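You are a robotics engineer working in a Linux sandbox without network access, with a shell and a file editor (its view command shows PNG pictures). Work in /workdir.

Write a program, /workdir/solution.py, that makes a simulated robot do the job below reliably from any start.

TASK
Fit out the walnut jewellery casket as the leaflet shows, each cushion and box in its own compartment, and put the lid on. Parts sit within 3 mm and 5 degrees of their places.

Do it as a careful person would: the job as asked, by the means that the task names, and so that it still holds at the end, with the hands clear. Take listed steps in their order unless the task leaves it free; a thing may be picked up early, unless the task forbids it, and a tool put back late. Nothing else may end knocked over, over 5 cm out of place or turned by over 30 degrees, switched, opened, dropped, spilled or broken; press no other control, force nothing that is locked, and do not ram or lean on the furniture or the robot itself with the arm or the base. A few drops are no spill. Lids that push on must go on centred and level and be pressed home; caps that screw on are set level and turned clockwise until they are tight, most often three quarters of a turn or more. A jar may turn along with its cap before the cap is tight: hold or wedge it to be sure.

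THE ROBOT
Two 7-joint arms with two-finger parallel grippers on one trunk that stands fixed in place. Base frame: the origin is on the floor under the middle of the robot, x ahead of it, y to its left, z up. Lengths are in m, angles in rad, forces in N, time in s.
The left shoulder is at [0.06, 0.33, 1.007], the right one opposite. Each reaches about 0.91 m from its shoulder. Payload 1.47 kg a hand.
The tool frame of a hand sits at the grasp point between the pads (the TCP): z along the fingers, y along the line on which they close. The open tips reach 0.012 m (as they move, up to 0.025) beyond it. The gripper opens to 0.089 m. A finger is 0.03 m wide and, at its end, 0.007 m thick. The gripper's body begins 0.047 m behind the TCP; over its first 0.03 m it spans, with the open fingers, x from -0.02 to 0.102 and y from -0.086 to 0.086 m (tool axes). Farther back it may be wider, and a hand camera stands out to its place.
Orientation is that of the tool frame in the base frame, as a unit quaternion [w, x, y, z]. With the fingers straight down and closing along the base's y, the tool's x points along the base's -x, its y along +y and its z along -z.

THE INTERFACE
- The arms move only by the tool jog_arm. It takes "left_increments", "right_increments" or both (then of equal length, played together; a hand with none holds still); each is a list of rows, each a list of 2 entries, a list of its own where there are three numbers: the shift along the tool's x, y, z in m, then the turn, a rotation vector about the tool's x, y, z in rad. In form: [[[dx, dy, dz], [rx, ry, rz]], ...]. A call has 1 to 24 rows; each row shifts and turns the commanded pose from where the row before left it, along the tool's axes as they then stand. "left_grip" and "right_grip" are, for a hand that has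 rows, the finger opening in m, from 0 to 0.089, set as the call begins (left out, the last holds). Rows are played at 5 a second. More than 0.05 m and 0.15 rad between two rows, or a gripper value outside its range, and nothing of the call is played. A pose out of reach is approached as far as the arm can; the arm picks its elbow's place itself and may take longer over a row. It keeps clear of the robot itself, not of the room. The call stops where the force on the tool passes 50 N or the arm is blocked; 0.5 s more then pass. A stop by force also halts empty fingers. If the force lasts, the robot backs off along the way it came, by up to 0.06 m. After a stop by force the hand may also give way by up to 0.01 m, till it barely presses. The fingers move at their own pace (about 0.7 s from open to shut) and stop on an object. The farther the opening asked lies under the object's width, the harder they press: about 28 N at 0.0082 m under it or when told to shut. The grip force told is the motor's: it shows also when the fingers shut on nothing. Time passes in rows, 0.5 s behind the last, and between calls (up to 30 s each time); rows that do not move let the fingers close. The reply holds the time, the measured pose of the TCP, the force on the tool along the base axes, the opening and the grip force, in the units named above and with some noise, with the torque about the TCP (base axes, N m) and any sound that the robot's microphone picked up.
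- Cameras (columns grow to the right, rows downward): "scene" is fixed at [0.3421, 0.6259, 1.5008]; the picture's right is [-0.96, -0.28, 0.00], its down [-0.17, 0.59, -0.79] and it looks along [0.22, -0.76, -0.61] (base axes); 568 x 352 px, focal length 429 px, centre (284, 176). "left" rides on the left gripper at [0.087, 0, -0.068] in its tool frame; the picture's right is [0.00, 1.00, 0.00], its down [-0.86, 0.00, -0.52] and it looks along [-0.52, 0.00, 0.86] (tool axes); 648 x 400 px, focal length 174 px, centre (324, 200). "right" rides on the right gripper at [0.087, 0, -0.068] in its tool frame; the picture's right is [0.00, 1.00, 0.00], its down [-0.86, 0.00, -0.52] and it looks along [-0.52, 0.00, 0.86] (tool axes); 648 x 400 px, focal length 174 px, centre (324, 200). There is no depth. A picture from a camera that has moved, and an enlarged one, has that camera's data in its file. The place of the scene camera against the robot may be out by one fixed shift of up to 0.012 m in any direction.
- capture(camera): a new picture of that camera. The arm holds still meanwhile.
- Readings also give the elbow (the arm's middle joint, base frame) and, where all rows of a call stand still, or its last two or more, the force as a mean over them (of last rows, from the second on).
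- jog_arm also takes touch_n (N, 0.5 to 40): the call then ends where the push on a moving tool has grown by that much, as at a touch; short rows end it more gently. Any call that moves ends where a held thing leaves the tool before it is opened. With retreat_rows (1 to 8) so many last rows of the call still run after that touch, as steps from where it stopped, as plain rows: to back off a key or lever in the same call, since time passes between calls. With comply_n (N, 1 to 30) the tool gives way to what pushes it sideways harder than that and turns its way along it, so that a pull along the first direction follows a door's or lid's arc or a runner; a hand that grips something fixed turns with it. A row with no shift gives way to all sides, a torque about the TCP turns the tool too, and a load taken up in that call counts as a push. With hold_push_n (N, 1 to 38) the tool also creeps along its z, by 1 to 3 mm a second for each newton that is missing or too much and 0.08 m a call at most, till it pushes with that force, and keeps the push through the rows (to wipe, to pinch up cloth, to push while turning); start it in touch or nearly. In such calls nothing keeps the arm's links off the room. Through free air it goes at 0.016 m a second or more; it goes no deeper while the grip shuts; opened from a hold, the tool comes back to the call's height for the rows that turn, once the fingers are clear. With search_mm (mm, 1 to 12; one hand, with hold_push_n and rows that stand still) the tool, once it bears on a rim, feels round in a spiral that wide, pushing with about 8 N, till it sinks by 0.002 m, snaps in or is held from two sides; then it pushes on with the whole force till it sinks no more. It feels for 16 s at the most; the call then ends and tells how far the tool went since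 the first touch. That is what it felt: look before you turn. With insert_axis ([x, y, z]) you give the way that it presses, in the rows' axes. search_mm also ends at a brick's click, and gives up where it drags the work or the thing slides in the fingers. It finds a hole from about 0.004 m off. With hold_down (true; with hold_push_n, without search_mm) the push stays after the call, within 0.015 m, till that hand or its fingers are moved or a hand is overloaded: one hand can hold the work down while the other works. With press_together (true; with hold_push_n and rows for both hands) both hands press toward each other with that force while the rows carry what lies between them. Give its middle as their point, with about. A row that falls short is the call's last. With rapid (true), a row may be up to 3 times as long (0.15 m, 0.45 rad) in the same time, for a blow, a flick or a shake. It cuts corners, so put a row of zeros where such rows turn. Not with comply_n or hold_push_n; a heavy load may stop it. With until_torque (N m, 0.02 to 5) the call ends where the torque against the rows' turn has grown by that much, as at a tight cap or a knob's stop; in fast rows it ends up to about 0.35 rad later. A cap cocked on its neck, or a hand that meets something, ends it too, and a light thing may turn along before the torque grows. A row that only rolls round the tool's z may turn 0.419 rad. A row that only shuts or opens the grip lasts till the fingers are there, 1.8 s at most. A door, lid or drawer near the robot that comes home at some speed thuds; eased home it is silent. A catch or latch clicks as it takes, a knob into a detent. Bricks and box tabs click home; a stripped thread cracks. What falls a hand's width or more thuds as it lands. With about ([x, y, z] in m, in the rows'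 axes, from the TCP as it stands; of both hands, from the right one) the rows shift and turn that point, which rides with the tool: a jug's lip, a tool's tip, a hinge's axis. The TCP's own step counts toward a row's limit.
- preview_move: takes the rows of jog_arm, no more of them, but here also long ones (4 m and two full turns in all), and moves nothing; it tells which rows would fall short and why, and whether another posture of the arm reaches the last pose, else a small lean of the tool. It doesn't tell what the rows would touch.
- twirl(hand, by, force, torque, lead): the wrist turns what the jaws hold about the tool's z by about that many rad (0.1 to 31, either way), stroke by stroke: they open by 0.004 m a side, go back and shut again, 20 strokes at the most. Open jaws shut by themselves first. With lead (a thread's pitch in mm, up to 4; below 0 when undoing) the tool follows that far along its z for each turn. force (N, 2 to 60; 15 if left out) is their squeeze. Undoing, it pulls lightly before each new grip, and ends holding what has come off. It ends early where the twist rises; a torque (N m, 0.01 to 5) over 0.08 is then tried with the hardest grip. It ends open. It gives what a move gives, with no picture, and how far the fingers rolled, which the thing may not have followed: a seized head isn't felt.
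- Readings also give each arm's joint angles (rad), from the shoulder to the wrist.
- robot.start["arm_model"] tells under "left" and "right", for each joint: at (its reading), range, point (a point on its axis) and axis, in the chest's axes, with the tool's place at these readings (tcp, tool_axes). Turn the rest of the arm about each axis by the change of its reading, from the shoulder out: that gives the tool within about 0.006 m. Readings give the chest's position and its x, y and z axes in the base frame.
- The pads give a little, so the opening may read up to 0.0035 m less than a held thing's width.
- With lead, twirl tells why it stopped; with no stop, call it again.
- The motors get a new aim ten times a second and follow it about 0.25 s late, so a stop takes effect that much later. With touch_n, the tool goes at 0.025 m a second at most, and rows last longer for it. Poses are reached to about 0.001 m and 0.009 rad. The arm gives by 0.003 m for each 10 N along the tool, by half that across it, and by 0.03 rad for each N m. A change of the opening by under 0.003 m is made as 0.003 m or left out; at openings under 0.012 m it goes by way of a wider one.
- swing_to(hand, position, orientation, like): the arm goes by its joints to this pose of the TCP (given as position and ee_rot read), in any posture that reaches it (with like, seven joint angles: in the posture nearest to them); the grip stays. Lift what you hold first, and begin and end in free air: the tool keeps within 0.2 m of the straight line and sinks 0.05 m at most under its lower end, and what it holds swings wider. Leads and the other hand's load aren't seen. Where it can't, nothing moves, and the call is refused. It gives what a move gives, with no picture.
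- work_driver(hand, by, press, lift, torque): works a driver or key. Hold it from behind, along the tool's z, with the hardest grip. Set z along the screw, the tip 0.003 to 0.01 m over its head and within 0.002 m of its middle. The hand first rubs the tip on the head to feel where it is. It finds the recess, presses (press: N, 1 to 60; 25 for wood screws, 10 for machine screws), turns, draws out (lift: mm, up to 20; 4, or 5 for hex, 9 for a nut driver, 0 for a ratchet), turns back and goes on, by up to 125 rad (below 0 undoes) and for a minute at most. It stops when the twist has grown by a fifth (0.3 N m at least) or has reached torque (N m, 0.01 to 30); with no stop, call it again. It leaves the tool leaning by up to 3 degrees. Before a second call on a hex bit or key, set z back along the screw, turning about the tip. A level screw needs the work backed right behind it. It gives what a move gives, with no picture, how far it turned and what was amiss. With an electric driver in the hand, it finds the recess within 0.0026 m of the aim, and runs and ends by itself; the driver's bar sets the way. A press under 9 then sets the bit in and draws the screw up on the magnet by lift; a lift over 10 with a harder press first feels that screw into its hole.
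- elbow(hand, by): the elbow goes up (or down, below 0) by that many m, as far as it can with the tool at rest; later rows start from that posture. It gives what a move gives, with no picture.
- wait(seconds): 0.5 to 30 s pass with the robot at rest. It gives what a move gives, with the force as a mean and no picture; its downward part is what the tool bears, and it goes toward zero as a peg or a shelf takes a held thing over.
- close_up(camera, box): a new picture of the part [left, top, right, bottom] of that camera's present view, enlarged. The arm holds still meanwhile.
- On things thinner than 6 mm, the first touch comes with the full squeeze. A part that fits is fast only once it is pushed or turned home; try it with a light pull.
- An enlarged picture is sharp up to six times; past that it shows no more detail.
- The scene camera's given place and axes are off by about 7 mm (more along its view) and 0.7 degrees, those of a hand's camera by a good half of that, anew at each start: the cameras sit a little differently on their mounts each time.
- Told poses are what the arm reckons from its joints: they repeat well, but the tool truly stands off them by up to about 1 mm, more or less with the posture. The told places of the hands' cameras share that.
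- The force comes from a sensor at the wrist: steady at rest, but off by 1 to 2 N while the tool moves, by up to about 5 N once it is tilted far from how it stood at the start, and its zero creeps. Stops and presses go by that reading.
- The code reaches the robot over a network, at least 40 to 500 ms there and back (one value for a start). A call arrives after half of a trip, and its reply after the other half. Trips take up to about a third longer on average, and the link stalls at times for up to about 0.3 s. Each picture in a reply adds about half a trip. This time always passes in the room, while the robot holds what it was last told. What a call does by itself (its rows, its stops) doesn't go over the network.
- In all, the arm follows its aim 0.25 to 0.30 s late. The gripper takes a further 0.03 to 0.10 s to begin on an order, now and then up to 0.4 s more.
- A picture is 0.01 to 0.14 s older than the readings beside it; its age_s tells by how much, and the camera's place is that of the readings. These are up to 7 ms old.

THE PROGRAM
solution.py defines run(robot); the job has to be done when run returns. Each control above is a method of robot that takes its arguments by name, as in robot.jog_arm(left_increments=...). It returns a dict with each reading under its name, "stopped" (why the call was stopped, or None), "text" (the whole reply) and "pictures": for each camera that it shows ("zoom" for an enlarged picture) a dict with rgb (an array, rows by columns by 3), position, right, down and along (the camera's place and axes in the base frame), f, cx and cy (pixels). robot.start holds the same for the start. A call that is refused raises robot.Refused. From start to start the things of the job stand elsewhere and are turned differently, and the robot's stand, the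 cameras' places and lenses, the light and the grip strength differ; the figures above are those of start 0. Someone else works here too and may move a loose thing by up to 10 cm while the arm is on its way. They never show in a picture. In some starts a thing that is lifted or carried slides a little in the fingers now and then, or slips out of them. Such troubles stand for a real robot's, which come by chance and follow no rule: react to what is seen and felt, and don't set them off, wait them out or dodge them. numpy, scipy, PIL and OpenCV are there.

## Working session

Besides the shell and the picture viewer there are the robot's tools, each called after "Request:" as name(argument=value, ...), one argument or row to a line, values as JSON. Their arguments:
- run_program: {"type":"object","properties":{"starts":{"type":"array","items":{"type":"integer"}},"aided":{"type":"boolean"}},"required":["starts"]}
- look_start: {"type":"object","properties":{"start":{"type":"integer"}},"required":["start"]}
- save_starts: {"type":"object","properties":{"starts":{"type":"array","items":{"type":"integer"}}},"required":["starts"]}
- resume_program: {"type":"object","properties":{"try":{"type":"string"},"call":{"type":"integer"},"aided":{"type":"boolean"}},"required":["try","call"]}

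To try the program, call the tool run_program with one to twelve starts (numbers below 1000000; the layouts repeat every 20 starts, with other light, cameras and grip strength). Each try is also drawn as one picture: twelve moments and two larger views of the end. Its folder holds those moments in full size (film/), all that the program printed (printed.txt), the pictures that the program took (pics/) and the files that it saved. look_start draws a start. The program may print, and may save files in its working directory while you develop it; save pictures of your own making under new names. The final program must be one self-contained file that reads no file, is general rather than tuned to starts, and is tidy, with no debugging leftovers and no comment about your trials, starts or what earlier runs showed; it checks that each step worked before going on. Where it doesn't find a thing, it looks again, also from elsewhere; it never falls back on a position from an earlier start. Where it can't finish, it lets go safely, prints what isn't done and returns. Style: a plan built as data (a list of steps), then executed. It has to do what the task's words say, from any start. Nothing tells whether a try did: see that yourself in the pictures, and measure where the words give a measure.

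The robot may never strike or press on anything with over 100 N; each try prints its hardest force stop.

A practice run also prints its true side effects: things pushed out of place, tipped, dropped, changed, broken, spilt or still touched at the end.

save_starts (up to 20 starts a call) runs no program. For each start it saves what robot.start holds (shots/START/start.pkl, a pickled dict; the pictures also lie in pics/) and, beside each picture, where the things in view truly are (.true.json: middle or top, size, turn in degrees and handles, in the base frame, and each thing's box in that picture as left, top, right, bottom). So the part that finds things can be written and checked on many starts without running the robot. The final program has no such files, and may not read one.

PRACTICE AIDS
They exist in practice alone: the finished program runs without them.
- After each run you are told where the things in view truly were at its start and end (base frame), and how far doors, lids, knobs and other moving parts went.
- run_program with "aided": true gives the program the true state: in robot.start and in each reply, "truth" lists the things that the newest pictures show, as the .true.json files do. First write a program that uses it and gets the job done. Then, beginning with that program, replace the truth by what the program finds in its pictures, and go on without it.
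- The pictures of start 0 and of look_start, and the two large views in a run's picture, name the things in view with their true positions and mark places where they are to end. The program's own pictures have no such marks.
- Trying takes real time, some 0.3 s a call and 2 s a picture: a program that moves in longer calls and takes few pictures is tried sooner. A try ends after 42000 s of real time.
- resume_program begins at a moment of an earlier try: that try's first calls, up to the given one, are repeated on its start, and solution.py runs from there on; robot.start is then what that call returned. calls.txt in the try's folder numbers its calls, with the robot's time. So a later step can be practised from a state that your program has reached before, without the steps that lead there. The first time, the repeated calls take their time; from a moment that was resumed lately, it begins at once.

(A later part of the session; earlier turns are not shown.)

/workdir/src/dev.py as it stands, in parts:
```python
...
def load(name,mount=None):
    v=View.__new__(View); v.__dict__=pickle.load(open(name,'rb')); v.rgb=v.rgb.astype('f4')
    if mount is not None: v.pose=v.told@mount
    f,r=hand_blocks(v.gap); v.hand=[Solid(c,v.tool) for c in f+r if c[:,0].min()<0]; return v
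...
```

```bash
cd /workdir && ls && wc -l src/*.py && cat lib.py src/geo.py src/parts.py
```

```text
base.py
exp.py
f_casket.py
f_casket_m.py
f_fin.py
f_parts.py
f_parts2.py
lib.py
mont.py
pics
rel.py
runs
shapefit.py
shots
solution.py
src
start0
t1.py
t2.py
v
  148 src/arm.py
   19 src/dev.py
  170 src/fit.py
   85 src/geo.py
  170 src/parts.py
   45 src/view.py
  637 total
import os
for _m in 'geo parts view fit arm bench grasp job dev'.split():
    if os.path.exists(f'/workdir/src/{_m}.py'): exec(compile(open(f'/workdir/src/{_m}.py').read(),f'src/{_m}.py','exec'))
import itertools
from dataclasses import dataclass, field

import cv2
import numpy as np
from scipy.ndimage import gaussian_filter1d
from scipy.optimize import least_squares
from scipy.spatial.transform import Rotation

MM = 0.001
DEG = np.pi / 180
UP = np.array([0.0, 0.0, 1.0])


# --------------------------------------------------------------------------
# Rigid frames, as 4 x 4 matrices
# --------------------------------------------------------------------------

def rot(vector):
    return Rotation.from_rotvec(vector).as_matrix()


def rotvec(matrix):
    return Rotation.from_matrix(matrix).as_rotvec()


def frame(position=(0, 0, 0), rotation=None):
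    result = np.eye(4)
    result[:3, 3] = position
    if rotation is not None:
        result[:3, :3] = rotation
    return result


def flat(position, yaw=0.0):
    return frame(position, rot(UP * yaw))


def inv(pose):
    return frame(-pose[:3, :3].T @ pose[:3, 3], pose[:3, :3].T)


def apply(pose, points):
    return np.asarray(points) @ pose[:3, :3].T + pose[:3, 3]


def shifted(pose, offset):
    return frame(offset) @ pose


def from_twist(twist):
    return frame(twist[:3], rot(twist[3:]))


def to_twist(pose):
    return np.r_[pose[:3, 3], rotvec(pose[:3, :3])]


def yaw_of(pose):
    return np.arctan2(pose[1, 0], pose[0, 0])


def tilt_of(pose):
    return np.arccos(np.clip(pose[2, 2], -1, 1))


def wrap(angle, period=2 * np.pi):
    return (angle + period / 2) % period - period / 2


def hand_rotation(heading, lean):
    """Fingers down, camera towards `heading`, wrist leaning back by `lean`."""
    return rot(UP * heading) @ rot([0, -lean, 0]) @ np.diag([1.0, -1.0, -1.0])


def block(x, y, z):
    """Corners of a box that is given by three ranges in mm."""
    return np.array(list(itertools.product(x, y, z)), float) * MM


def lathe(rings, sides=20):
    """A convex solid round z, from (radius, height) pairs in mm."""
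    turn = np.arange(sides) * 2 * np.pi / sides
    return np.vstack([np.c_[r * np.cos(turn), r * np.sin(turn), np.full(sides, z)]
                      for r, z in rings]) * MM
# --------------------------------------------------------------------------
# Shapes and colours. Measures are in mm, from the middle of a thing's foot.
# The casket's x runs away from the robot, its y to the robot's left.
# --------------------------------------------------------------------------

class Solid:
    """A box in space, for questions of clearance and of what hides what."""

    def __init__(self, corners, pose=None):
        low, high = corners.min(axis=0), corners.max(axis=0)
        self.half = (high - low) / 2
        self.to_own = frame(-(high + low) / 2) @ (np.eye(4) if pose is None else inv(pose))

    def distance(self, points):
        beyond = np.abs(apply(self.to_own, points)) - self.half
        return np.linalg.norm(np.maximum(beyond, 0), axis=-1) + np.minimum(beyond.max(axis=-1), 0)

    def hides(self, eye, points):
        eye = apply(self.to_own, eye)
        ray = apply(self.to_own, points) - eye + 1e-12
        half = self.half - 0.2 * MM
        one, other = (-half - eye) / ray, (half - eye) / ray
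        enter, leave = np.minimum(one, other).max(axis=1), np.maximum(one, other).min(axis=1)
        return (enter < leave) & (enter < 1) & (leave > 0)


# A tone is a weighted sum of the logarithms of red, green and blue. It is
# higher on the thing that it is made for than on what lies round that thing.
BRIGHT = (0, 1, 0)
DARK = (0, -1, 0)
MAPLE = (1, 0, 0)
WALNUT = (1, -1.5, 0)
BRASS = (0, 0, -1)
RED = (0.7, -1, 0.3)
BLUE = (-0.3, -0.7, 1)
TEAL = (-1, 0.3, 0.7)
YELLOW = (0.2, 1, -1)
WHITE = (-0.3, 0, 1.3)


@dataclass
class Patch:
    """Convex bodies of one tone, whose joint outline shows in a picture."""
    bodies: list
    tone: tuple
    contrast: float = 0.15
    fill: list = field(default_factory=list)        # alike in tone, but not outlined
    screens: list = field(default_factory=list)     # own boxes that may hide the outline


@dataclass(eq=False)
class Kind:
    name: str
    form: str
    patches: list
    face: list          # the blocks that show from above, all at one height
    bulk: list          # the blocks that it takes up
    hue: tuple = None   # middle and half width, in degrees

    @property
    def corners(self):
        return np.vstack(self.bulk)


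RIM, FLOOR, DIVIDER_HEIGHT, BOARD_THICKNESS = 44, 6, 30, 12
BOARD = block((-140, 90), (-430, 370), (-BOARD_THICKNESS, 0))


def ring(outer, inner, z):
    """The four bars of a rectangular frame, from its outer and inner half sizes."""
    return ([block((s * inner[0], s * outer[0]), (-outer[1], outer[1]), z) for s in (-1, 1)]
            + [block((-outer[0], outer[0]), (s * inner[1], s * outer[1]), z) for s in (-1, 1)])


def slab(half_x, half_y, *heights):
    return block((-half_x, half_x), (-half_y, half_y), heights)


def make_casket():
    def lining(wall, end, slots):
        cuts = [-end] + [at + s * 3.1 for at in slots for s in (-1, 1)] + [end]
        return [np.vstack([block((s * wall, s * (wall - 4)), (a, b), (FLOOR, RIM - 1.5)),
                           block((s * wall, s * (wall - 2.5)),
                                 (a + 1.5 * (a > -end), b - 1.5 * (b < end)), (RIM,))])
                for s in (-1, 1) for a, b in zip(cuts[::2], cuts[1::2])]

    panels = lining(64, 101.5, (-50, 0, 50)) + [p[:, [1, 0, 2]] for p in lining(101.5, 64, (0,))]
    cream = Patch(panels, BRIGHT, 0.25, [slab(64, 101.5, FLOOR)], ring((71, 108.5), (64, 101.5), (0, RIM)))
    return Kind("casket", "casket", [cream], [slab(64, 101.5, RIM)],
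                ring((71, 108.5), (60, 97.5), (0, RIM)) + [slab(71, 108.5, 0, FLOOR)])


def make_divider(name, half, notches, web):
    """A divider runs along its x; `web` is the height range that its notches leave."""
    cuts = [-half] + [at + s * 3.2 for at in notches for s in (-1, 1)] + [half]
    spans = list(zip(cuts[::2], cuts[1::2]))
    bodies = [block(span, (-2.5, 2.5), (0, 30)) for span in spans] + [slab(half, 2.5, *web)]
    top = [block(span, (-2.5, 2.5), (30,)) for span in (spans if web[0] == 0 else [(-half, half)])]
    return Kind(name, "divider", [Patch(bodies, MAPLE, 0.08), Patch(top, BRIGHT, 0.08)],
                top, [slab(half, 2.5, 0, 30)], (45, 25))


def make_cushion(name, tone, hue):
    roll = lathe([(7.25, -21.5), (9.25, -19.5), (9.25, 19.5), (7.25, 21.5)], 24)[:, [0, 2, 1]]
    bodies = [np.vstack([slab(27.75, 21.5, 1.5, 21), slab(26.25, 20, 0)])]
    bodies += [roll + np.array([x, 0, 20.25]) * MM for x in (-18.5, 0, 18.5)]
    return Kind(name, "cushion", [Patch(bodies, tone, 0.2)], [slab(27.75, 21.5, 20)],
                [slab(27.75, 21.5, 0, 29.5)], hue)


def make_box(name, tone, hue):
    top = np.vstack([slab(27.75, 21.5, 17), slab(23.75, 17.5, 19.5)])
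    body = np.vstack([top, slab(27.75, 21.5, 1.8), slab(26, 19.7, 0)])
    knob = lathe([(6.4, 19.5), (6.4, 29.3), (5.2, 30.5)])
    patches = [Patch([body], tone, 0.15, [knob]), Patch([top], BRIGHT, 0.08, [knob]), Patch([knob], BRASS, 0.2)]
    return Kind(name, "box", patches, [slab(27.75, 21.5, 17)],
                [slab(27.75, 21.5, 0, 19.5), slab(6.4, 6.4, 0, 30.5)], hue)


def make_lid():
    bars = ring((71, 108.5), (56, 93.5), (6, 13)) + [slab(56, 7, 8, 13)]
    lip = ring((58.5, 96), (55.5, 93), (0, 6))
    knob = slab(11, 11, 13, 36)
    return Kind("lid", "lid", [Patch(bars + lip, WALNUT, 0.25, screens=[knob])],
                ring((71, 108.5), (56, 93.5), (12,)) + [slab(56, 7, 12)],
                [slab(71, 108.5, 0, 13), knob], (20, 25))


CASKET = make_casket()
LONG_DIVIDER = make_divider("long divider", 101, (-50, 0, 50), (0, 15))
SHORT_DIVIDER = make_divider("short divider", 63.5, (0,), (15.5, 30))
RED_CUSHION = make_cushion("red cushion", RED, (357, 17))
BLUE_CUSHION = make_cushion("blue cushion", BLUE, (225, 25))
TEAL_BOX = make_box("teal box", TEAL, (172, 26))
YELLOW_BOX = make_box("yellow box", YELLOW, (53, 13))
WHITE_BOX = make_box("white box", WHITE, None)
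LID = make_lid()


def finger_patch(gap):
    """The two fingers as the hand's camera sees them, in the tool frame."""
    inner, tip = gap / MM / 2 + 0.1, tip_length(gap) / MM

    def plate(half, y, back, front, radius):
        arc = np.linspace(0, np.pi / 2, 5)
        rounded = [(s * (half - radius + radius * np.cos(a)), side, tip + front - radius + radius * np.sin(a))
                   for s in (-1, 1) for side in y for a in arc]
        return np.vstack([np.array(rounded) * MM, block((-half, half), y, (tip + back,))])

    bodies, links = [], []
    for s in (-1, 1):
        bodies += [plate(14.8, s * (inner + np.array([0, 2.0])), -38, -0.6, 3.0),
                   plate(16.0, s * (inner + np.array([2.0, 6.9])), -42, 1.3, 5.1),
                   plate(7.8, s * (inner + np.array([6.9, 13.9])), -45, -8.4, 4.0)]
        links.append(block((-17, 17), (s * (inner - 1), s * (inner + 22)), (tip - 75, tip - 33)))
    return Patch(bodies, DARK, 0.3, links)


def hand_blocks(gap):
    """Boxes round the fingers and round the rest of the hand, in the tool frame."""
    inner, tip = gap / MM / 2, tip_length(gap) / MM
    fingers = []
    rest = [block((-24, 24), (-52, 52), (-80, -47)), block((-40, 40), (-52, 52), (-200, -80)),
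            block((-62, -30), (-17, 17), (-125, -73)), block((70, 105), (-25, 25), (-95, -50))]
    for s in (-1, 1):
        fingers += [block((-16, 16), (s * inner, s * (inner + 7.2)), (tip - 42, tip)),
                    block((-8, 8), (s * inner, s * (inner + 14.2)), (tip - 42, tip - 8))]
        rest += [block((-17, 17), (s * (inner + 3), s * (inner + 20)), (tip - 56, tip - 38)),
                 block((-17, 17), (s * (inner + 12), s * min(inner + 51, 87)), (-85, tip - 54))]
    return fingers, rest
```

```bash
cd /workdir && cat src/view.py src/fit.py src/arm.py src/dev.py
```

```text
# --------------------------------------------------------------------------
# Pictures
# --------------------------------------------------------------------------

class View:
    """A picture from a hand's camera, with the hand's pose and opening."""

    def __init__(self, picture, arm=None):
        self.rgb = np.asarray(picture["rgb"], np.float32)
        self.size = np.array(self.rgb.shape[1::-1])
        self.focal = picture["f"]
        self.centre = np.array([picture["cx"], picture["cy"]]) - 0.5
        axes = np.column_stack([picture["right"], picture["down"], picture["along"]])
        self.told = frame(picture["position"], Rotation.from_matrix(axes).as_matrix())
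        if arm is not None:
            self.tool = self.told @ inv(arm.told_mount)
            self.pose = self.tool @ arm.mount
            self.gap = arm.gap
            fingers, rest = hand_blocks(arm.gap)
            self.hand = [Solid(corners, self.tool) for corners in fingers + rest
                         if corners[:, 0].min() < 0]

    def pixels(self, in_camera):
        depth = np.maximum(in_camera[..., 2:], 0.005)
        return in_camera[..., :2] / depth * self.focal + self.centre

    def project(self, points):
        return self.pixels(apply(inv(self.pose), points))

    def on_level(self, pixels, height):
        """Where the rays through these pixels meet a level plane."""
        rays = np.c_[(np.atleast_2d(pixels) - self.centre) / self.focal, np.ones(np.size(pixels) // 2)]
        rays = rays @ self.pose[:3, :3].T
        return self.pose[:3, 3] + rays * (height - self.pose[2, 3]) / np.minimum(rays[:, 2:], -0.05)

    def inside(self, pixels, margin=4):
        return np.all((pixels > margin) & (pixels < self.size - 1 - margin), axis=-1)

    def box_around(self, in_camera):
        """The part of the full picture, in its proportions, that holds these points."""
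        pixels = np.clip(self.pixels(in_camera), 0, self.size)
        low, high = pixels.min(axis=0) - 6, pixels.max(axis=0) + 6
        span = self.size * np.clip(((high - low) / self.size).max(), 1 / 6, 1)
        corner = np.clip((low + high - span) / 2, 0, self.size - span)
        return [int(round(value)) for value in (*corner, *(corner + span))]
# --------------------------------------------------------------------------
# Finding things: a template gives a rough place, the outline an exact one
# --------------------------------------------------------------------------

@dataclass
class Fit:
    pose: np.ndarray
    quality: float      # the share of the visible outline that lies on an edge
    seen: float         # the share of the outline that is in sight


def tone_of(rgb, tone):
    return np.log(np.maximum(rgb, 0) + 20) @ np.array(tone, np.float32)


def outline(view, patch, pose, screens):
    """Points on a patch's outline (own frame), their normals in the picture, and which show."""
    to_camera = inv(view.pose) @ pose
    hulls, points, normals, owners = [], [], [], []
    for number, body in enumerate(patch.bodies + patch.fill):
        pixels = view.pixels(apply(to_camera, body))
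        first = cv2.convexHull(np.float32(pixels), returnPoints=False)[:, 0]
        second = np.roll(first, -1)
        sides = pixels[second] - pixels[first]
        lengths = np.linalg.norm(sides, axis=1) + 1e-9
        outward = np.c_[sides[:, 1], -sides[:, 0]] / lengths[:, None]
        hulls.append((outward, (outward * pixels[first]).sum(axis=1)))
        if number < len(patch.bodies):
            marks = np.r_[0, np.cumsum(lengths)]
            spacing = max(4.0, marks[-1] / 160)
            along = np.arange(min(spacing, marks[-1]) / 2, marks[-1], spacing)
            side = np.searchsorted(marks, along) - 1
            share = ((along - marks[side]) / lengths[side])[:, None]
            points.append(body[first[side]] * (1 - share) + body[second[side]] * share)
            normals.append(outward[side])
            owners.append(np.full(len(side), number))
    points, normals, owners = np.vstack(points), np.vstack(normals), np.concatenate(owners)
    pixels = view.pixels(apply(to_camera, points))
    free = np.ones(len(points), bool)
    for number, (outward, limit) in enumerate(hulls):
        free &= (((pixels + 2.5 * normals) @ outward.T - limit).max(axis=1) > 0) | (owners == number)
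    points, normals, pixels = points[free], normals[free], pixels[free]
    shown = view.inside(pixels)
    placed = apply(pose, points)
    for screen in [Solid(own, pose) for own in patch.screens] + screens:
        shown &= ~screen.hides(view.pose[:3, 3], placed)
    return points, normals, shown


def find_edges(view, patch, pixels, normals, reach):
    """Along each normal, the offset to the likeliest edge and whether it is a clear one."""
    offsets = np.arange(-np.ceil(reach) - 3, np.ceil(reach) + 3.1, 0.5)
    rgb = 0
    for aside in (-1.5, 0, 1.5):
        line = np.float32((pixels + aside * normals[:, ::-1] * [1, -1])[:, None]
                          + normals[:, None] * offsets[:, None])
        rgb = rgb + cv2.remap(view.rgb, line[..., 0], line[..., 1], cv2.INTER_LINEAR,
                              borderMode=cv2.BORDER_REPLICATE) / 3
    slope = np.linalg.norm(gaussian_filter1d(rgb, 1.6, axis=1, order=1), axis=2)
    tone = tone_of(gaussian_filter1d(rgb, 1.0, axis=1), patch.tone)
    drop = tone[:, :-8] - tone[:, 8:]
    before, here, after = slope[:, 3:-5], slope[:, 4:-4], slope[:, 5:-3]
    offsets = offsets[4:-4]
    merit = np.minimum(drop, 3 * patch.contrast) * np.exp(-(offsets / reach) ** 2)
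    merit[(here < before) | (here <= after) | (drop < patch.contrast)] = 0
    best = np.arange(len(pixels)), merit.argmax(axis=1)
    bend = np.minimum(before[best] - 2 * here[best] + after[best], -1e-6)
    return offsets[best[1]] + np.clip(0.25 * (before[best] - after[best]) / bend, -0.5, 0.5), merit[best] > 0


def fit_outline(views, patches, pose, spread, screens=(), reaches=(4, 2.5, 1.5, 1, 0.7), about=None):
    """Move a model until its outline lies on the edges in the pictures.

    `spread` is how far the pose may be off: three shifts in mm and three turns
    in degrees, in the frame `about`. `reaches` are the search widths in mm.
    """
    about = pose if about is None else about
    in_about = inv(about) @ pose
    spread = np.array(spread) * [MM, MM, MM, DEG, DEG, DEG]
    moved = about
    quality = seen = 0.0
    for reach in reaches:
        rows, misses, scales, qualities, sights = [], [], [], [], []
        for view in views:
            to_camera = inv(view.pose) @ moved
            good = shown_count = total = 0
            for patch in patches:
                points, normals, shown = outline(view, patch, moved @ in_about, [*screens, *view.hand])
                total += len(points)
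                shown_count += shown.sum()
                if shown.sum() < 3:
                    continue
                points, normals = apply(in_about, points[shown]), normals[shown]
                in_camera = apply(to_camera, points)
                zoom = view.focal / np.maximum(in_camera[:, 2], 0.02)
                per_mm = np.median(zoom) * MM
                offset, clear = find_edges(view, patch, view.pixels(in_camera), normals, max(2.0, reach * per_mm))
                good += (clear & (np.abs(offset) < max(1.2, 0.6 * per_mm))).sum()
                lift = -(normals * in_camera[:, :2]).sum(axis=1) / np.maximum(in_camera[:, 2], 0.02)
                pull = (np.c_[normals, lift] * zoom[:, None]) @ to_camera[:3, :3]
                rows.append(np.c_[pull, np.cross(points, pull)][clear] * spread)
                misses.append(offset[clear])
                scales.append(np.full(clear.sum(), max(0.6, 0.35 * reach * per_mm)))
            sights.append(shown_count / max(total, 1))
            if sights[-1] > 0.2:
                qualities.append(good / shown_count)
        if not qualities or sum(map(len, misses)) < 8:
            return Fit(pose, 0.0, max(sights))
        quality, seen = min(qualities), max(sights)
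        rows, misses, scales = np.vstack(rows), np.concatenate(misses), np.concatenate(scales)
        so_far = to_twist(inv(about) @ moved) / spread
        step = np.zeros(6)
        for _ in range(6):
            weight = 1 / (scales ** 2 + (misses - rows @ step) ** 2) / 6
            step = np.linalg.solve(rows.T @ (rows * weight[:, None]) + np.eye(6),
                                   rows.T @ (misses * weight) - so_far)
        moved = moved @ from_twist(step * spread)
    return Fit(moved @ in_about, quality, seen)


def template(kind, yaw, cell):
    """Weights that sum a tone over a thing's face, less the tone just outside it."""
    band = 4 * MM if kind.form == "divider" else 6 * MM
    faces = [apply(flat((0, 0, 0), yaw), face)[:, :2] / cell for face in kind.face]
    half = (np.abs(np.vstack(faces)).max(axis=0) + band / cell + 2).astype(int)
    fine = np.zeros((2 * half[::-1] + 1) * 3, np.uint8)
    for face in faces:
        cv2.fillConvexPoly(fine, cv2.convexHull(np.int32(((face + half) * 3 + 1) * 16)), 1, shift=4)
    away = cv2.distanceTransform(1 - fine, cv2.DIST_L2, 3)
    around = (away > 0) & (away < 3 * band / cell)
    weights = np.float32(fine / fine.sum() - around / around.sum())
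    return cv2.resize(weights, tuple(2 * half + 1), interpolation=cv2.INTER_AREA) * 9


def rough_places(view, kind, base, area, yaws, count):
    """Where a level thing may stand in `area` of the frame `base`: (score, pose), best first."""
    cell = 2 * MM
    low, high = area.min(axis=0), area.max(axis=0)
    xs, ys = np.meshgrid(np.arange(low[0], high[0], cell), np.arange(low[1], high[1], cell))
    grid = np.dstack([xs, ys, np.full(xs.shape, kind.face[0][0, 2])])
    pixels = np.float32(view.project(apply(base, grid)))
    rgb = cv2.remap(cv2.GaussianBlur(view.rgb, (0, 0), 0.8), pixels[..., 0], pixels[..., 1],
                    cv2.INTER_LINEAR, borderMode=cv2.BORDER_REPLICATE)
    tone = tone_of(rgb, kind.patches[0].tone)
    scores = np.array([cv2.filter2D(tone, -1, template(kind, yaw, cell), borderType=cv2.BORDER_REPLICATE)
                       for yaw in yaws])
    best = scores.max(axis=0) * view.inside(pixels)
    rows, columns = np.nonzero((best == cv2.dilate(best, np.ones((17, 17)))) & (best > 0.15))
    order = np.argsort(-best[rows, columns])[:count]
    return [(best[r, c], base @ flat((xs[r, c], ys[r, c], 0), yaws[scores[:, r, c].argmax()]))
            for r, c in zip(rows[order], columns[order])]


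def has_colour(view, kind, pose, screens=()):
    """Whether most of the face that should show at this pose has the kind's colour."""
    shares = np.array(list(itertools.product(np.linspace(0.15, 0.85, 6), repeat=2)))
    points = apply(pose, np.vstack([face.min(axis=0) + np.ptp(face, axis=0) * np.c_[shares, shares[:, 0]]
                                    for face in kind.face]))
    pixels = view.project(points)
    shown = view.inside(pixels)
    for screen in [*screens, *view.hand]:
        shown &= ~screen.hides(view.pose[:3, 3], points)
    if shown.sum() < 6:
        return False
    columns, rows = np.round(pixels[shown]).astype(int).T
    hue, saturation, value = cv2.cvtColor(view.rgb[None, rows, columns] / 255, cv2.COLOR_RGB2HSV)[0].T
    if kind.hue is None:
        return np.mean((saturation < 0.28) & (value > 0.5)) > 0.6
    least = 0.12 if kind.form == "divider" else 0.35
    return np.mean((np.abs(wrap(hue - kind.hue[0], 360)) < kind.hue[1]) & (saturation > least)) > 0.6
# --------------------------------------------------------------------------
# One arm with its gripper and camera
# --------------------------------------------------------------------------

WRIST_BACK = 0.247      # from the TCP back to the level of the wrist centre
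WRIST_SIDE = 0.076      # from the tool's axis out to the wrist centre
WRIST_REACH = 0.640     # shoulder to wrist, a little short of a straight arm
UPPER_ARM, FOREARM, FOREARM_SKEW = 0.298, 0.351, 0.222
FULL_OPEN = 0.089
STILL = [[0.0, 0.0, 0.0], [0.0, 0.0, 0.0]]


class Trouble(Exception):
    """A step did not go as planned."""


def tip_length(gap):
    """How far the finger tips stand beyond the TCP; they swing on links."""
    return np.sqrt(0.055 ** 2 - (gap / 2 - 0.009) ** 2) - 0.0299


def heading_of(pose):
    return np.arctan2(pose[0, 1], -pose[1, 1])


class Arm:
    def __init__(self, robot, side):
        self.robot = robot
        self.side = side
        start = robot.start
        self.shoulder = np.add(start["chest position"], start["arm_model"][side]["point"][0])
        self._read(start)
        picture = start["pictures"][side]
        self.lens = View(picture)
        self.told_mount = inv(self.pose) @ self.lens.told
        self.mount = self.told_mount.copy()

    def _read(self, reply):
        side = self.side
        w, x, y, z = reply[side + "_ee_rot"]
        self.pose = frame(reply[side + "_position"], Rotation.from_quat([x, y, z, w]).as_matrix())
        self.force = np.array(reply[side + "_contact_force"])
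        self.torque = np.array(reply[side + "_torque"])
        self.gap = reply[side + "_finger_gap"]
        self.squeeze = reply[side + "_finger_force"]
        self.roll = reply[side + "_joint angles"][6]
        self.stopped = reply["stopped"]

    def strain(self, pose):
        """How near a pose comes to the arm's limits: 0 is easy, over 1 is out of bounds."""
        axis = pose[:3, 2]
        line = pose[:3, 3] - WRIST_BACK * axis - self.shoulder
        across = line - (line @ axis) * axis
        wrist = line - WRIST_SIDE * across / np.linalg.norm(across)
        span = np.linalg.norm(wrist)
        droop = np.arccos(np.clip((FOREARM ** 2 + span ** 2 - UPPER_ARM ** 2) / (2 * FOREARM * span), -1, 1))
        pitch = np.arcsin(wrist[2] / span) - droop - FOREARM_SKEW
        bearing = np.arctan2(wrist[1], wrist[0])
        forearm = rot(UP * bearing) @ [np.cos(pitch), 0, np.sin(pitch)] @ pose[:3, :3]
        roll, bend = abs(np.arctan2(forearm[1], forearm[0])), np.arccos(forearm[2])
        return max(0.0, 1 + (span - WRIST_REACH) / 0.04, 1 + (roll - 2.5) / 0.8,
                   1 + (abs(self.twist(pose)) - 2.5) / 0.8, 1 + (0.4 - bend) / 0.3)

    def outward(self, position):
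        return np.arctan2(position[1] - self.shoulder[1], position[0] - self.shoulder[0])

    def twist(self, pose):
        """About how far the last joint stands from the middle of its range."""
        return wrap(heading_of(pose) - self.outward(pose[:3, 3] - WRIST_BACK * pose[:3, 2]))

    def _heading(self, pose):
        return self.outward(pose[:3, 3] - WRIST_BACK * pose[:3, 2]) + self.twist(pose)

    def between(self, start, end, step=0.03, turn=0.12):
        """Poses along a straight line, turning the way that the last joint allows."""
        first, last = self._heading(start), self._heading(end)
        lean = rot(-UP * first) @ start[:3, :3]
        change = rotvec(lean.T @ rot(-UP * last) @ end[:3, :3])
        shift = end[:3, 3] - start[:3, 3]
        count = int(max(np.linalg.norm(shift) / step,
                        (abs(last - first) + np.linalg.norm(change)) / turn)) + 1
        return [frame(start[:3, 3] + t * shift,
                      rot(UP * (first + t * (last - first))) @ lean @ rot(t * change))
                for t in np.arange(1, count + 1) / count]

    def jog(self, rows, grip=None, **options):
        if grip is not None:
            options[self.side + "_grip"] = float(np.clip(grip, 0, FULL_OPEN))
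        for first in range(0, len(rows), 24):
            options[self.side + "_increments"] = rows[first:first + 24]
            self._read(self.robot.jog_arm(**options))
            if self.stopped:
                return

    def _rows(self, poses, step, turn):
        rows, last = [], self.pose
        for goal in poses:
            for pose in self.between(last, goal, step, turn):
                twist = to_twist(inv(last) @ pose)
                rows.append([twist[:3].tolist(), twist[3:].tolist()])
                last = pose
        return rows

    def move(self, *poses, grip=None, step=0.03, turn=0.12):
        """Go through these poses in free air."""
        self.jog(self._rows(poses, step, turn) + [STILL] * 2, grip)
        if self.stopped:
            raise Trouble(f"the {self.side} arm was stopped: {self.stopped}")
        if np.linalg.norm(self.pose[:3, 3] - poses[-1][:3, 3]) > 0.006:
            raise Trouble(f"the {self.side} arm fell short of its aim")

    def settle(self, pose, within=0.3 * MM):
        """Take out what is left of the position error after a move."""
        for _ in range(5):
            error = to_twist(inv(self.pose) @ pose)
            if np.linalg.norm(error[:3]) < within and np.linalg.norm(error[3:]) < within / 0.07:
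                return
            self.jog([[(0.8 * error[:3]).tolist(), (0.8 * error[3:]).tolist()], STILL, STILL])

    def feel(self, pose, force, step=1 * MM):
        """Go slowly towards a pose. True if a touch ended the move."""
        self.jog(self._rows([pose], step, 0.02), touch_n=force)
        return bool(self.stopped)

        self.jog([STILL] * 4, opening)

    def rest(self):
        self._read(self.robot.wait(seconds=0.5))

    def unwind(self):
        """Roll the hand to the middle of its range, where the camera faces outward."""
        angle = self.roll * self._roll_sense()
        count = int(abs(angle) / 0.25) + 1
        self.jog([[[0.0, 0.0, 0.0], [0.0, 0.0, float(angle / count)]]] * count)

    def _roll_sense(self):
        model = self.robot.start["arm_model"][self.side]
        return -np.sign(np.dot(model["axis"][6], model["tool_axes"][2]))

    def look(self, points=None):
        """A picture from the hand, enlarged to hold `points` if they are given."""
        if points is None:
            picture = self.robot.capture(camera=self.side)["pictures"][self.side]
        else:
            box = self.lens.box_around(apply(inv(self.pose @ self.mount), points))
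            picture = self.robot.close_up(camera=self.side, box=box)["pictures"]["zoom"]
        return View(picture, self)
import pickle
_n=[0]
def keep(v,name):
    d={k:x for k,x in v.__dict__.items() if k!='hand'}; d['rgb']=v.rgb.astype('u1')
    pickle.dump(d,open(name+'.pkl','wb')); return v
def load(name,mount=None):
    v=View.__new__(View); v.__dict__=pickle.load(open(name,'rb')); v.rgb=v.rgb.astype('f4')
    if mount is not None: v.pose=v.told@mount
    f,r=hand_blocks(v.gap); v.hand=[Solid(c,v.tool) for c in f+r if c[:,0].min()<0]; return v
def show(a,tag=''):
    print(tag,a.side,a.pose[:3,3].round(4),'F',a.force,'T',a.torque,'gap',a.gap,a.squeeze,'q7',a.roll,a.stopped)
def tw(p): return (to_twist(p)/[MM,MM,MM,DEG,DEG,DEG]).round(2).tolist()
def draw(v,items,screens=()):
    im=v.rgb.astype('u1')[:,:,::-1].copy()
    for patches,pose in items:
        for pa in patches:
            P,N,S=outline(v,pa,pose,[*screens,*v.hand])
            for u in v.project(apply(pose,P[S])): cv2.circle(im,tuple((u*16).astype(int)),9,(255,0,255),-1,cv2.LINE_AA,4)
    return im
```

```bash
cd /workdir && cat exp.py t1.py rel.py mont.py; ls runs runs/008_start1 runs/005_start1 shots/0 shots/0/pics; python -c "
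import json;print(json.dumps(json.load(open('shots/0/pics/000_scene.true.json')))[:3500])"
```

```text
def run(robot):
    L,R=Arm(robot,'left'),Arm(robot,'right')
    C=flat([.6272,.0452,.838],1.3*DEG)
    def at(p,h,l): return C@frame(np.array(p)*MM,hand_rotation(h*DEG,l*DEG))
    for a,s in ((L,1),(R,-1)):
        a.move(frame([.38,.3*s,1.1],a.pose[:3,:3])) if 0 else a.jog([[(a.pose[:3,:3].T@(np.array([.38,.27*s,1.1])-a.pose[:3,3])/10).tolist(),[0,0,0]]]*10)
        a.unwind(); show(a)
    R.move(at((-112,-30,120),90,30))
    def nose(p,h,l,gap):
        T=at(p,h,l); return T@frame([0.012 if l else 0,0,-tip_length(gap)])
    def fix(a,T,name):
        a.move(shifted(T,UP*.025),step=.01); a.rest()
        t=[x for x in robot.capture(camera=a.side)['truth'] if name in x['name']]
        t=min(t,key=lambda x:np.linalg.norm(np.array(x['centre'])-T[:3,3])); print(t)
        T=T.copy(); T[:2,3]=t['centre'][:2]; a.move(shifted(T,UP*.025),step=.01); return T
    # cushion
    T=nose((-95,-325,17),0,0,.043)
    R.move(shifted(T,UP*.07),grip=.065); keep(R.look(apply(C,block((-140,-50),(-370,-280),(0,30)))),'cu0')
    T=fix(R,T,'cushion'); R.move(T,step=.01); R.set_grip(.035); show(R,'cushion'); R.move(shifted(T,UP*.1),step=.01); show(R)
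    held=block((-40,40),(-40,40),(0,50))
    keep(R.look(apply(R.pose,held)),'cu_hand')
    R.move(frame([.5,-.08,1.1],hand_rotation(0,0)))
    L.move(frame([.5,.1,1.01],hand_rotation(-90*DEG,100*DEG)))
    keep(L.look(apply(R.pose,held)),'cu_s0')
    R.move(frame([.5,-.08,1.1],hand_rotation(-90*DEG,0)))
    keep(L.look(apply(R.pose,held)),'cu_s1')
    R.move(shifted(T,UP*.07)); R.move(T,step=.01); R.set_grip(.065); R.move(shifted(T,UP*.1))
    L.move(frame([.45,.25,1.0],hand_rotation(0,0)))
    for nm,T,g,held in (('bx',nose((-108,100,22),-90,0,.012),.005,held),('lid',nose((9,255,24),0,0,.02),.008,block((-75,75),(-110,110),(0,55)))):
        L.move(shifted(T,UP*.07),grip=.04); keep(L.look(apply(T,held)),nm+'0')
        T=fix(L,T,'box' if nm=='bx' else 'lid'); L.move(T,step=.01); L.set_grip(g); show(L,nm); L.move(shifted(T,UP*.1),step=.01); show(L)
        keep(L.look(apply(L.pose,held)),nm+'_hand')
        L.move(frame([.5,.12,1.1],hand_rotation(0,0)))
        R.move(frame([.5,-.1,1.0],hand_rotation(90*DEG,50*DEG)),frame([.5,-.1,1.01],hand_rotation(90*DEG,100*DEG)))
        keep(R.look(apply(L.pose,held)),nm+'_s0')
        L.move(frame([.5,.12,1.1],hand_rotation(90*DEG,0)))
        keep(R.look(apply(L.pose,held)),nm+'_s1')
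        if nm=='lid':
            keep(R.look(apply(L.pose,block((-71,-71),(90,110),(30,45)))),nm+'_s2')
            L.move(frame([.5,.12,1.17],hand_rotation(90*DEG,0)))
            keep(R.look(apply(L.pose,held)),nm+'_s3')
        R.move(frame([.45,-.25,1.0],hand_rotation(90*DEG,50*DEG)))
        L.move(shifted(T,UP*.1)); L.move(T,step=.01); L.set_grip(.04); L.move(shifted(T,UP*.1))
from lib import *
import time
d=pickle.load(open('shots/1/start.pkl','rb'))
class Rb: start=d
for side in ('left','right'):
    a=Arm(Rb,side)
    for i in range(5):
        v=load(f'runs/005_start1/{side}_cal{i}.pkl'); pose=v.tool; self=a
        import inspect
        axis = pose[:3, 2]
        line = pose[:3, 3] - WRIST_BACK * axis - self.shoulder
        across = line - (line @ axis) * axis
        wrist = line - WRIST_SIDE * across / np.linalg.norm(across)
        span = np.linalg.norm(wrist)
        droop = np.arccos(np.clip((FOREARM ** 2 + span ** 2 - UPPER_ARM ** 2) / (2 * FOREARM * span), -1, 1))
        pitch = np.arcsin(wrist[2] / span) - droop - FOREARM_SKEW
        bearing = np.arctan2(wrist[1], wrist[0])
        forearm = rot(UP * bearing) @ [np.cos(pitch), 0, np.sin(pitch)] @ pose[:3, :3]
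        print(side,i,round(np.arctan2(forearm[1], forearm[0]),2), round(np.arccos(forearm[2]),2),round(span,3))
a=Arm(Rb,'right'); a.mount=a.told_mount@from_twist(np.array([-3.6,3.6,-2.8,-.2,.1,.03])/[1e3,1e3,1e3,57.3,57.3,57.3])
for f in ('runs/004_start1/v0.pkl','runs/002_start1/c1.pkl','runs/004_start1/v4.pkl'):
  v=View(pickle.load(open(f,'rb'))['pictures']['right'],a)
  C=flat([.6273,.0451,.838],.0235); items=[]; print(f)
  for k in (CASKET,LONG_DIVIDER,SHORT_DIVIDER,RED_CUSHION,BLUE_CUSHION,TEAL_BOX,YELLOW_BOX,WHITE_BOX,LID):
    t=time.time()
    yaws=np.arange(84,97,2)*DEG if k.form=='divider' else np.arange(0,180,10 if k.form in('box','cushion') else 4)*DEG
    for s,p in rough_places(v,k,C,block((-220,200),(-600,560),(0,)),yaws,8):
        if k.hue!=None and not has_colour(v,k,p) or k is WHITE_BOX and not has_colour(v,k,p): continue
        F=fit_outline([v],k.patches,p,(8,8,.5,.5,.5,10),reaches=(6,4,2.5,1.5,1))
        if F.quality>.4: print('  ',k.name,round(float(s),2),tw(inv(C)@F.pose),round(F.quality,2),round(F.seen,2))
import json,numpy as np
for s in range(20):
    T={}
    for c in ('scene','left','right'):
        for x in json.load(open(f'/workdir/shots/{s}/pics/000_{c}.true.json'))['things']:
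            if 'size' not in x:
                print('odd',s,x); continue
            T[(x['name'],tuple(x['centre']))]=x
    L=[x for x in T.values() if x['name']=='long divider'][0]
    a=np.radians(L['yaw']+90); R=np.array([[np.cos(a),np.sin(a)],[-np.sin(a),np.cos(a)]])
    C=[x for x in T.values() if 'walnut' in x['name']]
    c=np.array(C[0]['centre'][:2]) if C else np.array(L['centre'][:2])+R.T@[-0.067,0.254]
    out=[]
    for x in T.values():
        p=R@(np.array(x['centre'][:2])-c)*1000
        if s>1 and ('divider' in x['name'] or 'casket' in x['name']): 
            if 'lid' not in x['name']: continue
        out.append(f"{x['name'].split()[-1][:3]}({p[0]:.0f},{p[1]:.0f},{(x['yaw']-L['yaw']+180)%360-180:.0f}"+(f",T{x['tilt']}" if x['tilt'] else '')+(f",z{(x['foot_top_z'][0]-L['foot_top_z'][0])*1000:.0f}" if abs(x['foot_top_z'][0]-L['foot_top_z'][0])>.0015 else '')+")")
    print(s,c.round(3),L['yaw'],L['foot_top_z'][0],' '.join(out))
import sys,cv2,numpy as np
# mont.py out cols flip files...
out,cols,flip=sys.argv[1],int(sys.argv[2]),int(sys.argv[3])
ims=[]
for f in sys.argv[4:]:
    im=cv2.imread(f); im=cv2.resize(im,(648,400),interpolation=cv2.INTER_AREA) if im.shape[:2]!=(400,648) else im
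    if flip: im=im[::-1,::-1].copy()
    cv2.putText(im,f.split('/')[-1],(3,14),0,.5,(0,255,255),1); ims.append(im)
while len(ims)%cols: ims.append(ims[0]*0)
cv2.imwrite(out,np.vstack([np.hstack(ims[i:i+cols]) for i in range(0,len(ims),cols)]))
runs:
002_start1
003_start0
003_start27
004_start1
005_start1
006_start1
007_start1
008_start1

runs/005_start1:
calls.txt
film
film.png
left_cal0.pkl
left_cal0.png
left_cal1.pkl
left_cal1.png
left_cal2.pkl
left_cal2.png
left_cal3.pkl
left_cal3.png
left_cal4.pkl
left_cal4.png
left_fin15.pkl
left_fin15.png
left_fin50.pkl
left_fin50.png
left_fin89.pkl
left_fin89.png
pics
printed.txt
right_cal0.pkl
right_cal0.png
right_cal1.pkl
right_cal1.png
right_cal2.pkl
right_cal2.png
right_cal3.pkl
right_cal3.png
right_cal4.pkl
right_cal4.png
right_fin15.pkl
right_fin15.png
right_fin50.pkl
right_fin50.png
right_fin89.pkl
right_fin89.png
solution.py

runs/008_start1:
bx0.pkl
bx0.png
bx_hand.pkl
bx_hand.png
bx_s0.pkl
bx_s0.png
bx_s1.pkl
bx_s1.png
calls.txt
cu0.pkl
cu0.png
cu_hand.pkl
cu_hand.png
cu_s0.pkl
cu_s0.png
cu_s1.pkl
cu_s1.png
film
film.png
lid0.pkl
lid0.png
lid_hand.pkl
lid_hand.png
lid_s0.pkl
lid_s0.png
lid_s1.pkl
lid_s1.png
lid_s2.pkl
lid_s2.png
lid_s3.pkl
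lid_s3.png
pics
printed.txt
solution.py

shots/0:
pics
start.pkl

shots/0/pics:
000_left.json
000_left.png
000_left.true.json
000_right.json
000_right.png
000_right.true.json
000_scene.json
000_scene.png
000_scene.true.json
{"time_s": 0.0, "things": [{"name": "long divider", "centre": [0.72, -0.36, 0.843], "size": [0.202, 0.005, 0.03], "yaw": -94.0, "tilt": 0, "foot_top_z": [0.828, 0.858], "box": [239, 117, 269, 160]}, {"name": "short divider", "centre": [0.67, -0.322, 0.843], "size": [0.127, 0.005, 0.03], "yaw": -94.0, "tilt": 0, "foot_top_z": [0.828, 0.858], "box": [257, 132, 276, 164]}, {"name": "short divider", "centre": [0.615, -0.318, 0.843], "size": [0.127, 0.005, 0.03], "yaw": -94.0, "tilt": 0, "foot_top_z": [0.828, 0.858], "box": [277, 136, 294, 168]}, {"name": "short divider", "centre": [0.56, -0.314, 0.843], "size": [0.127, 0.005, 0.03], "yaw": -94.0, "tilt": 0, "foot_top_z": [0.828, 0.858], "box": [297, 139, 313, 173]}, {"name": "ring cushion", "centre": [0.553, -0.419, 0.843], "size": [0.043, 0.056, 0.03], "yaw": -94.0, "tilt": 0, "foot_top_z": [0.828, 0.858], "box": [305, 127, 328, 145]}, {"name": "ring cushion", "centre": [0.713, -0.505, 0.843], "size": [0.043, 0.056, 0.03], "yaw": 166.0, "tilt": 0, "foot_top_z": [0.828, 0.858], "box": [262, 106, 283, 124]}, {"name": "ring cushion", "centre": [0.643, -0.425, 0.843], "size": [0.043, 0.056, 0.03], "yaw": -94.0, "tilt": 0, "foot_top_z": [0.828, 0.858], "box": [276, 122, 298, 139]}, {"name": "ring cushion", "centre": [0.611, -0.489, 0.843], "size": [0.043, 0.056, 0.03], "yaw": 0.0, "tilt": 0, "foot_top_z": [0.828, 0.858], "box": [294, 113, 312, 131]}, {"name": "enamel earring box", "centre": [0.584, 0.195, 0.843], "size": [0.043, 0.056, 0.03], "yaw": -4.0, "tilt": 0, "foot_top_z": [0.828, 0.859], "box": [205,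 292, 241, 329]}, {"name": "enamel earring box", "centre": [0.566, 0.119, 0.843], "size": [0.043, 0.056, 0.03], "yaw": 38.0, "tilt": 0, "foot_top_z": [0.828, 0.859], "box": [233, 264, 263, 297]}, {"name": "enamel earring box", "centre": [0.557, 0.031, 0.843], "size": [0.043, 0.056, 0.03], "yaw": -107.0, "tilt": 0, "foot_top_z": [0.828, 0.859], "box": [249, 235, 283, 263]}, {"name": "glazed casket lid", "centre": [0.7, 0.152, 0.846], "size": [0.217, 0.142, 0.036], "yaw": -94.0, "tilt": 0, "foot_top_z": [0.828, 0.864], "box": [112, 231, 234, 337]}]}
```

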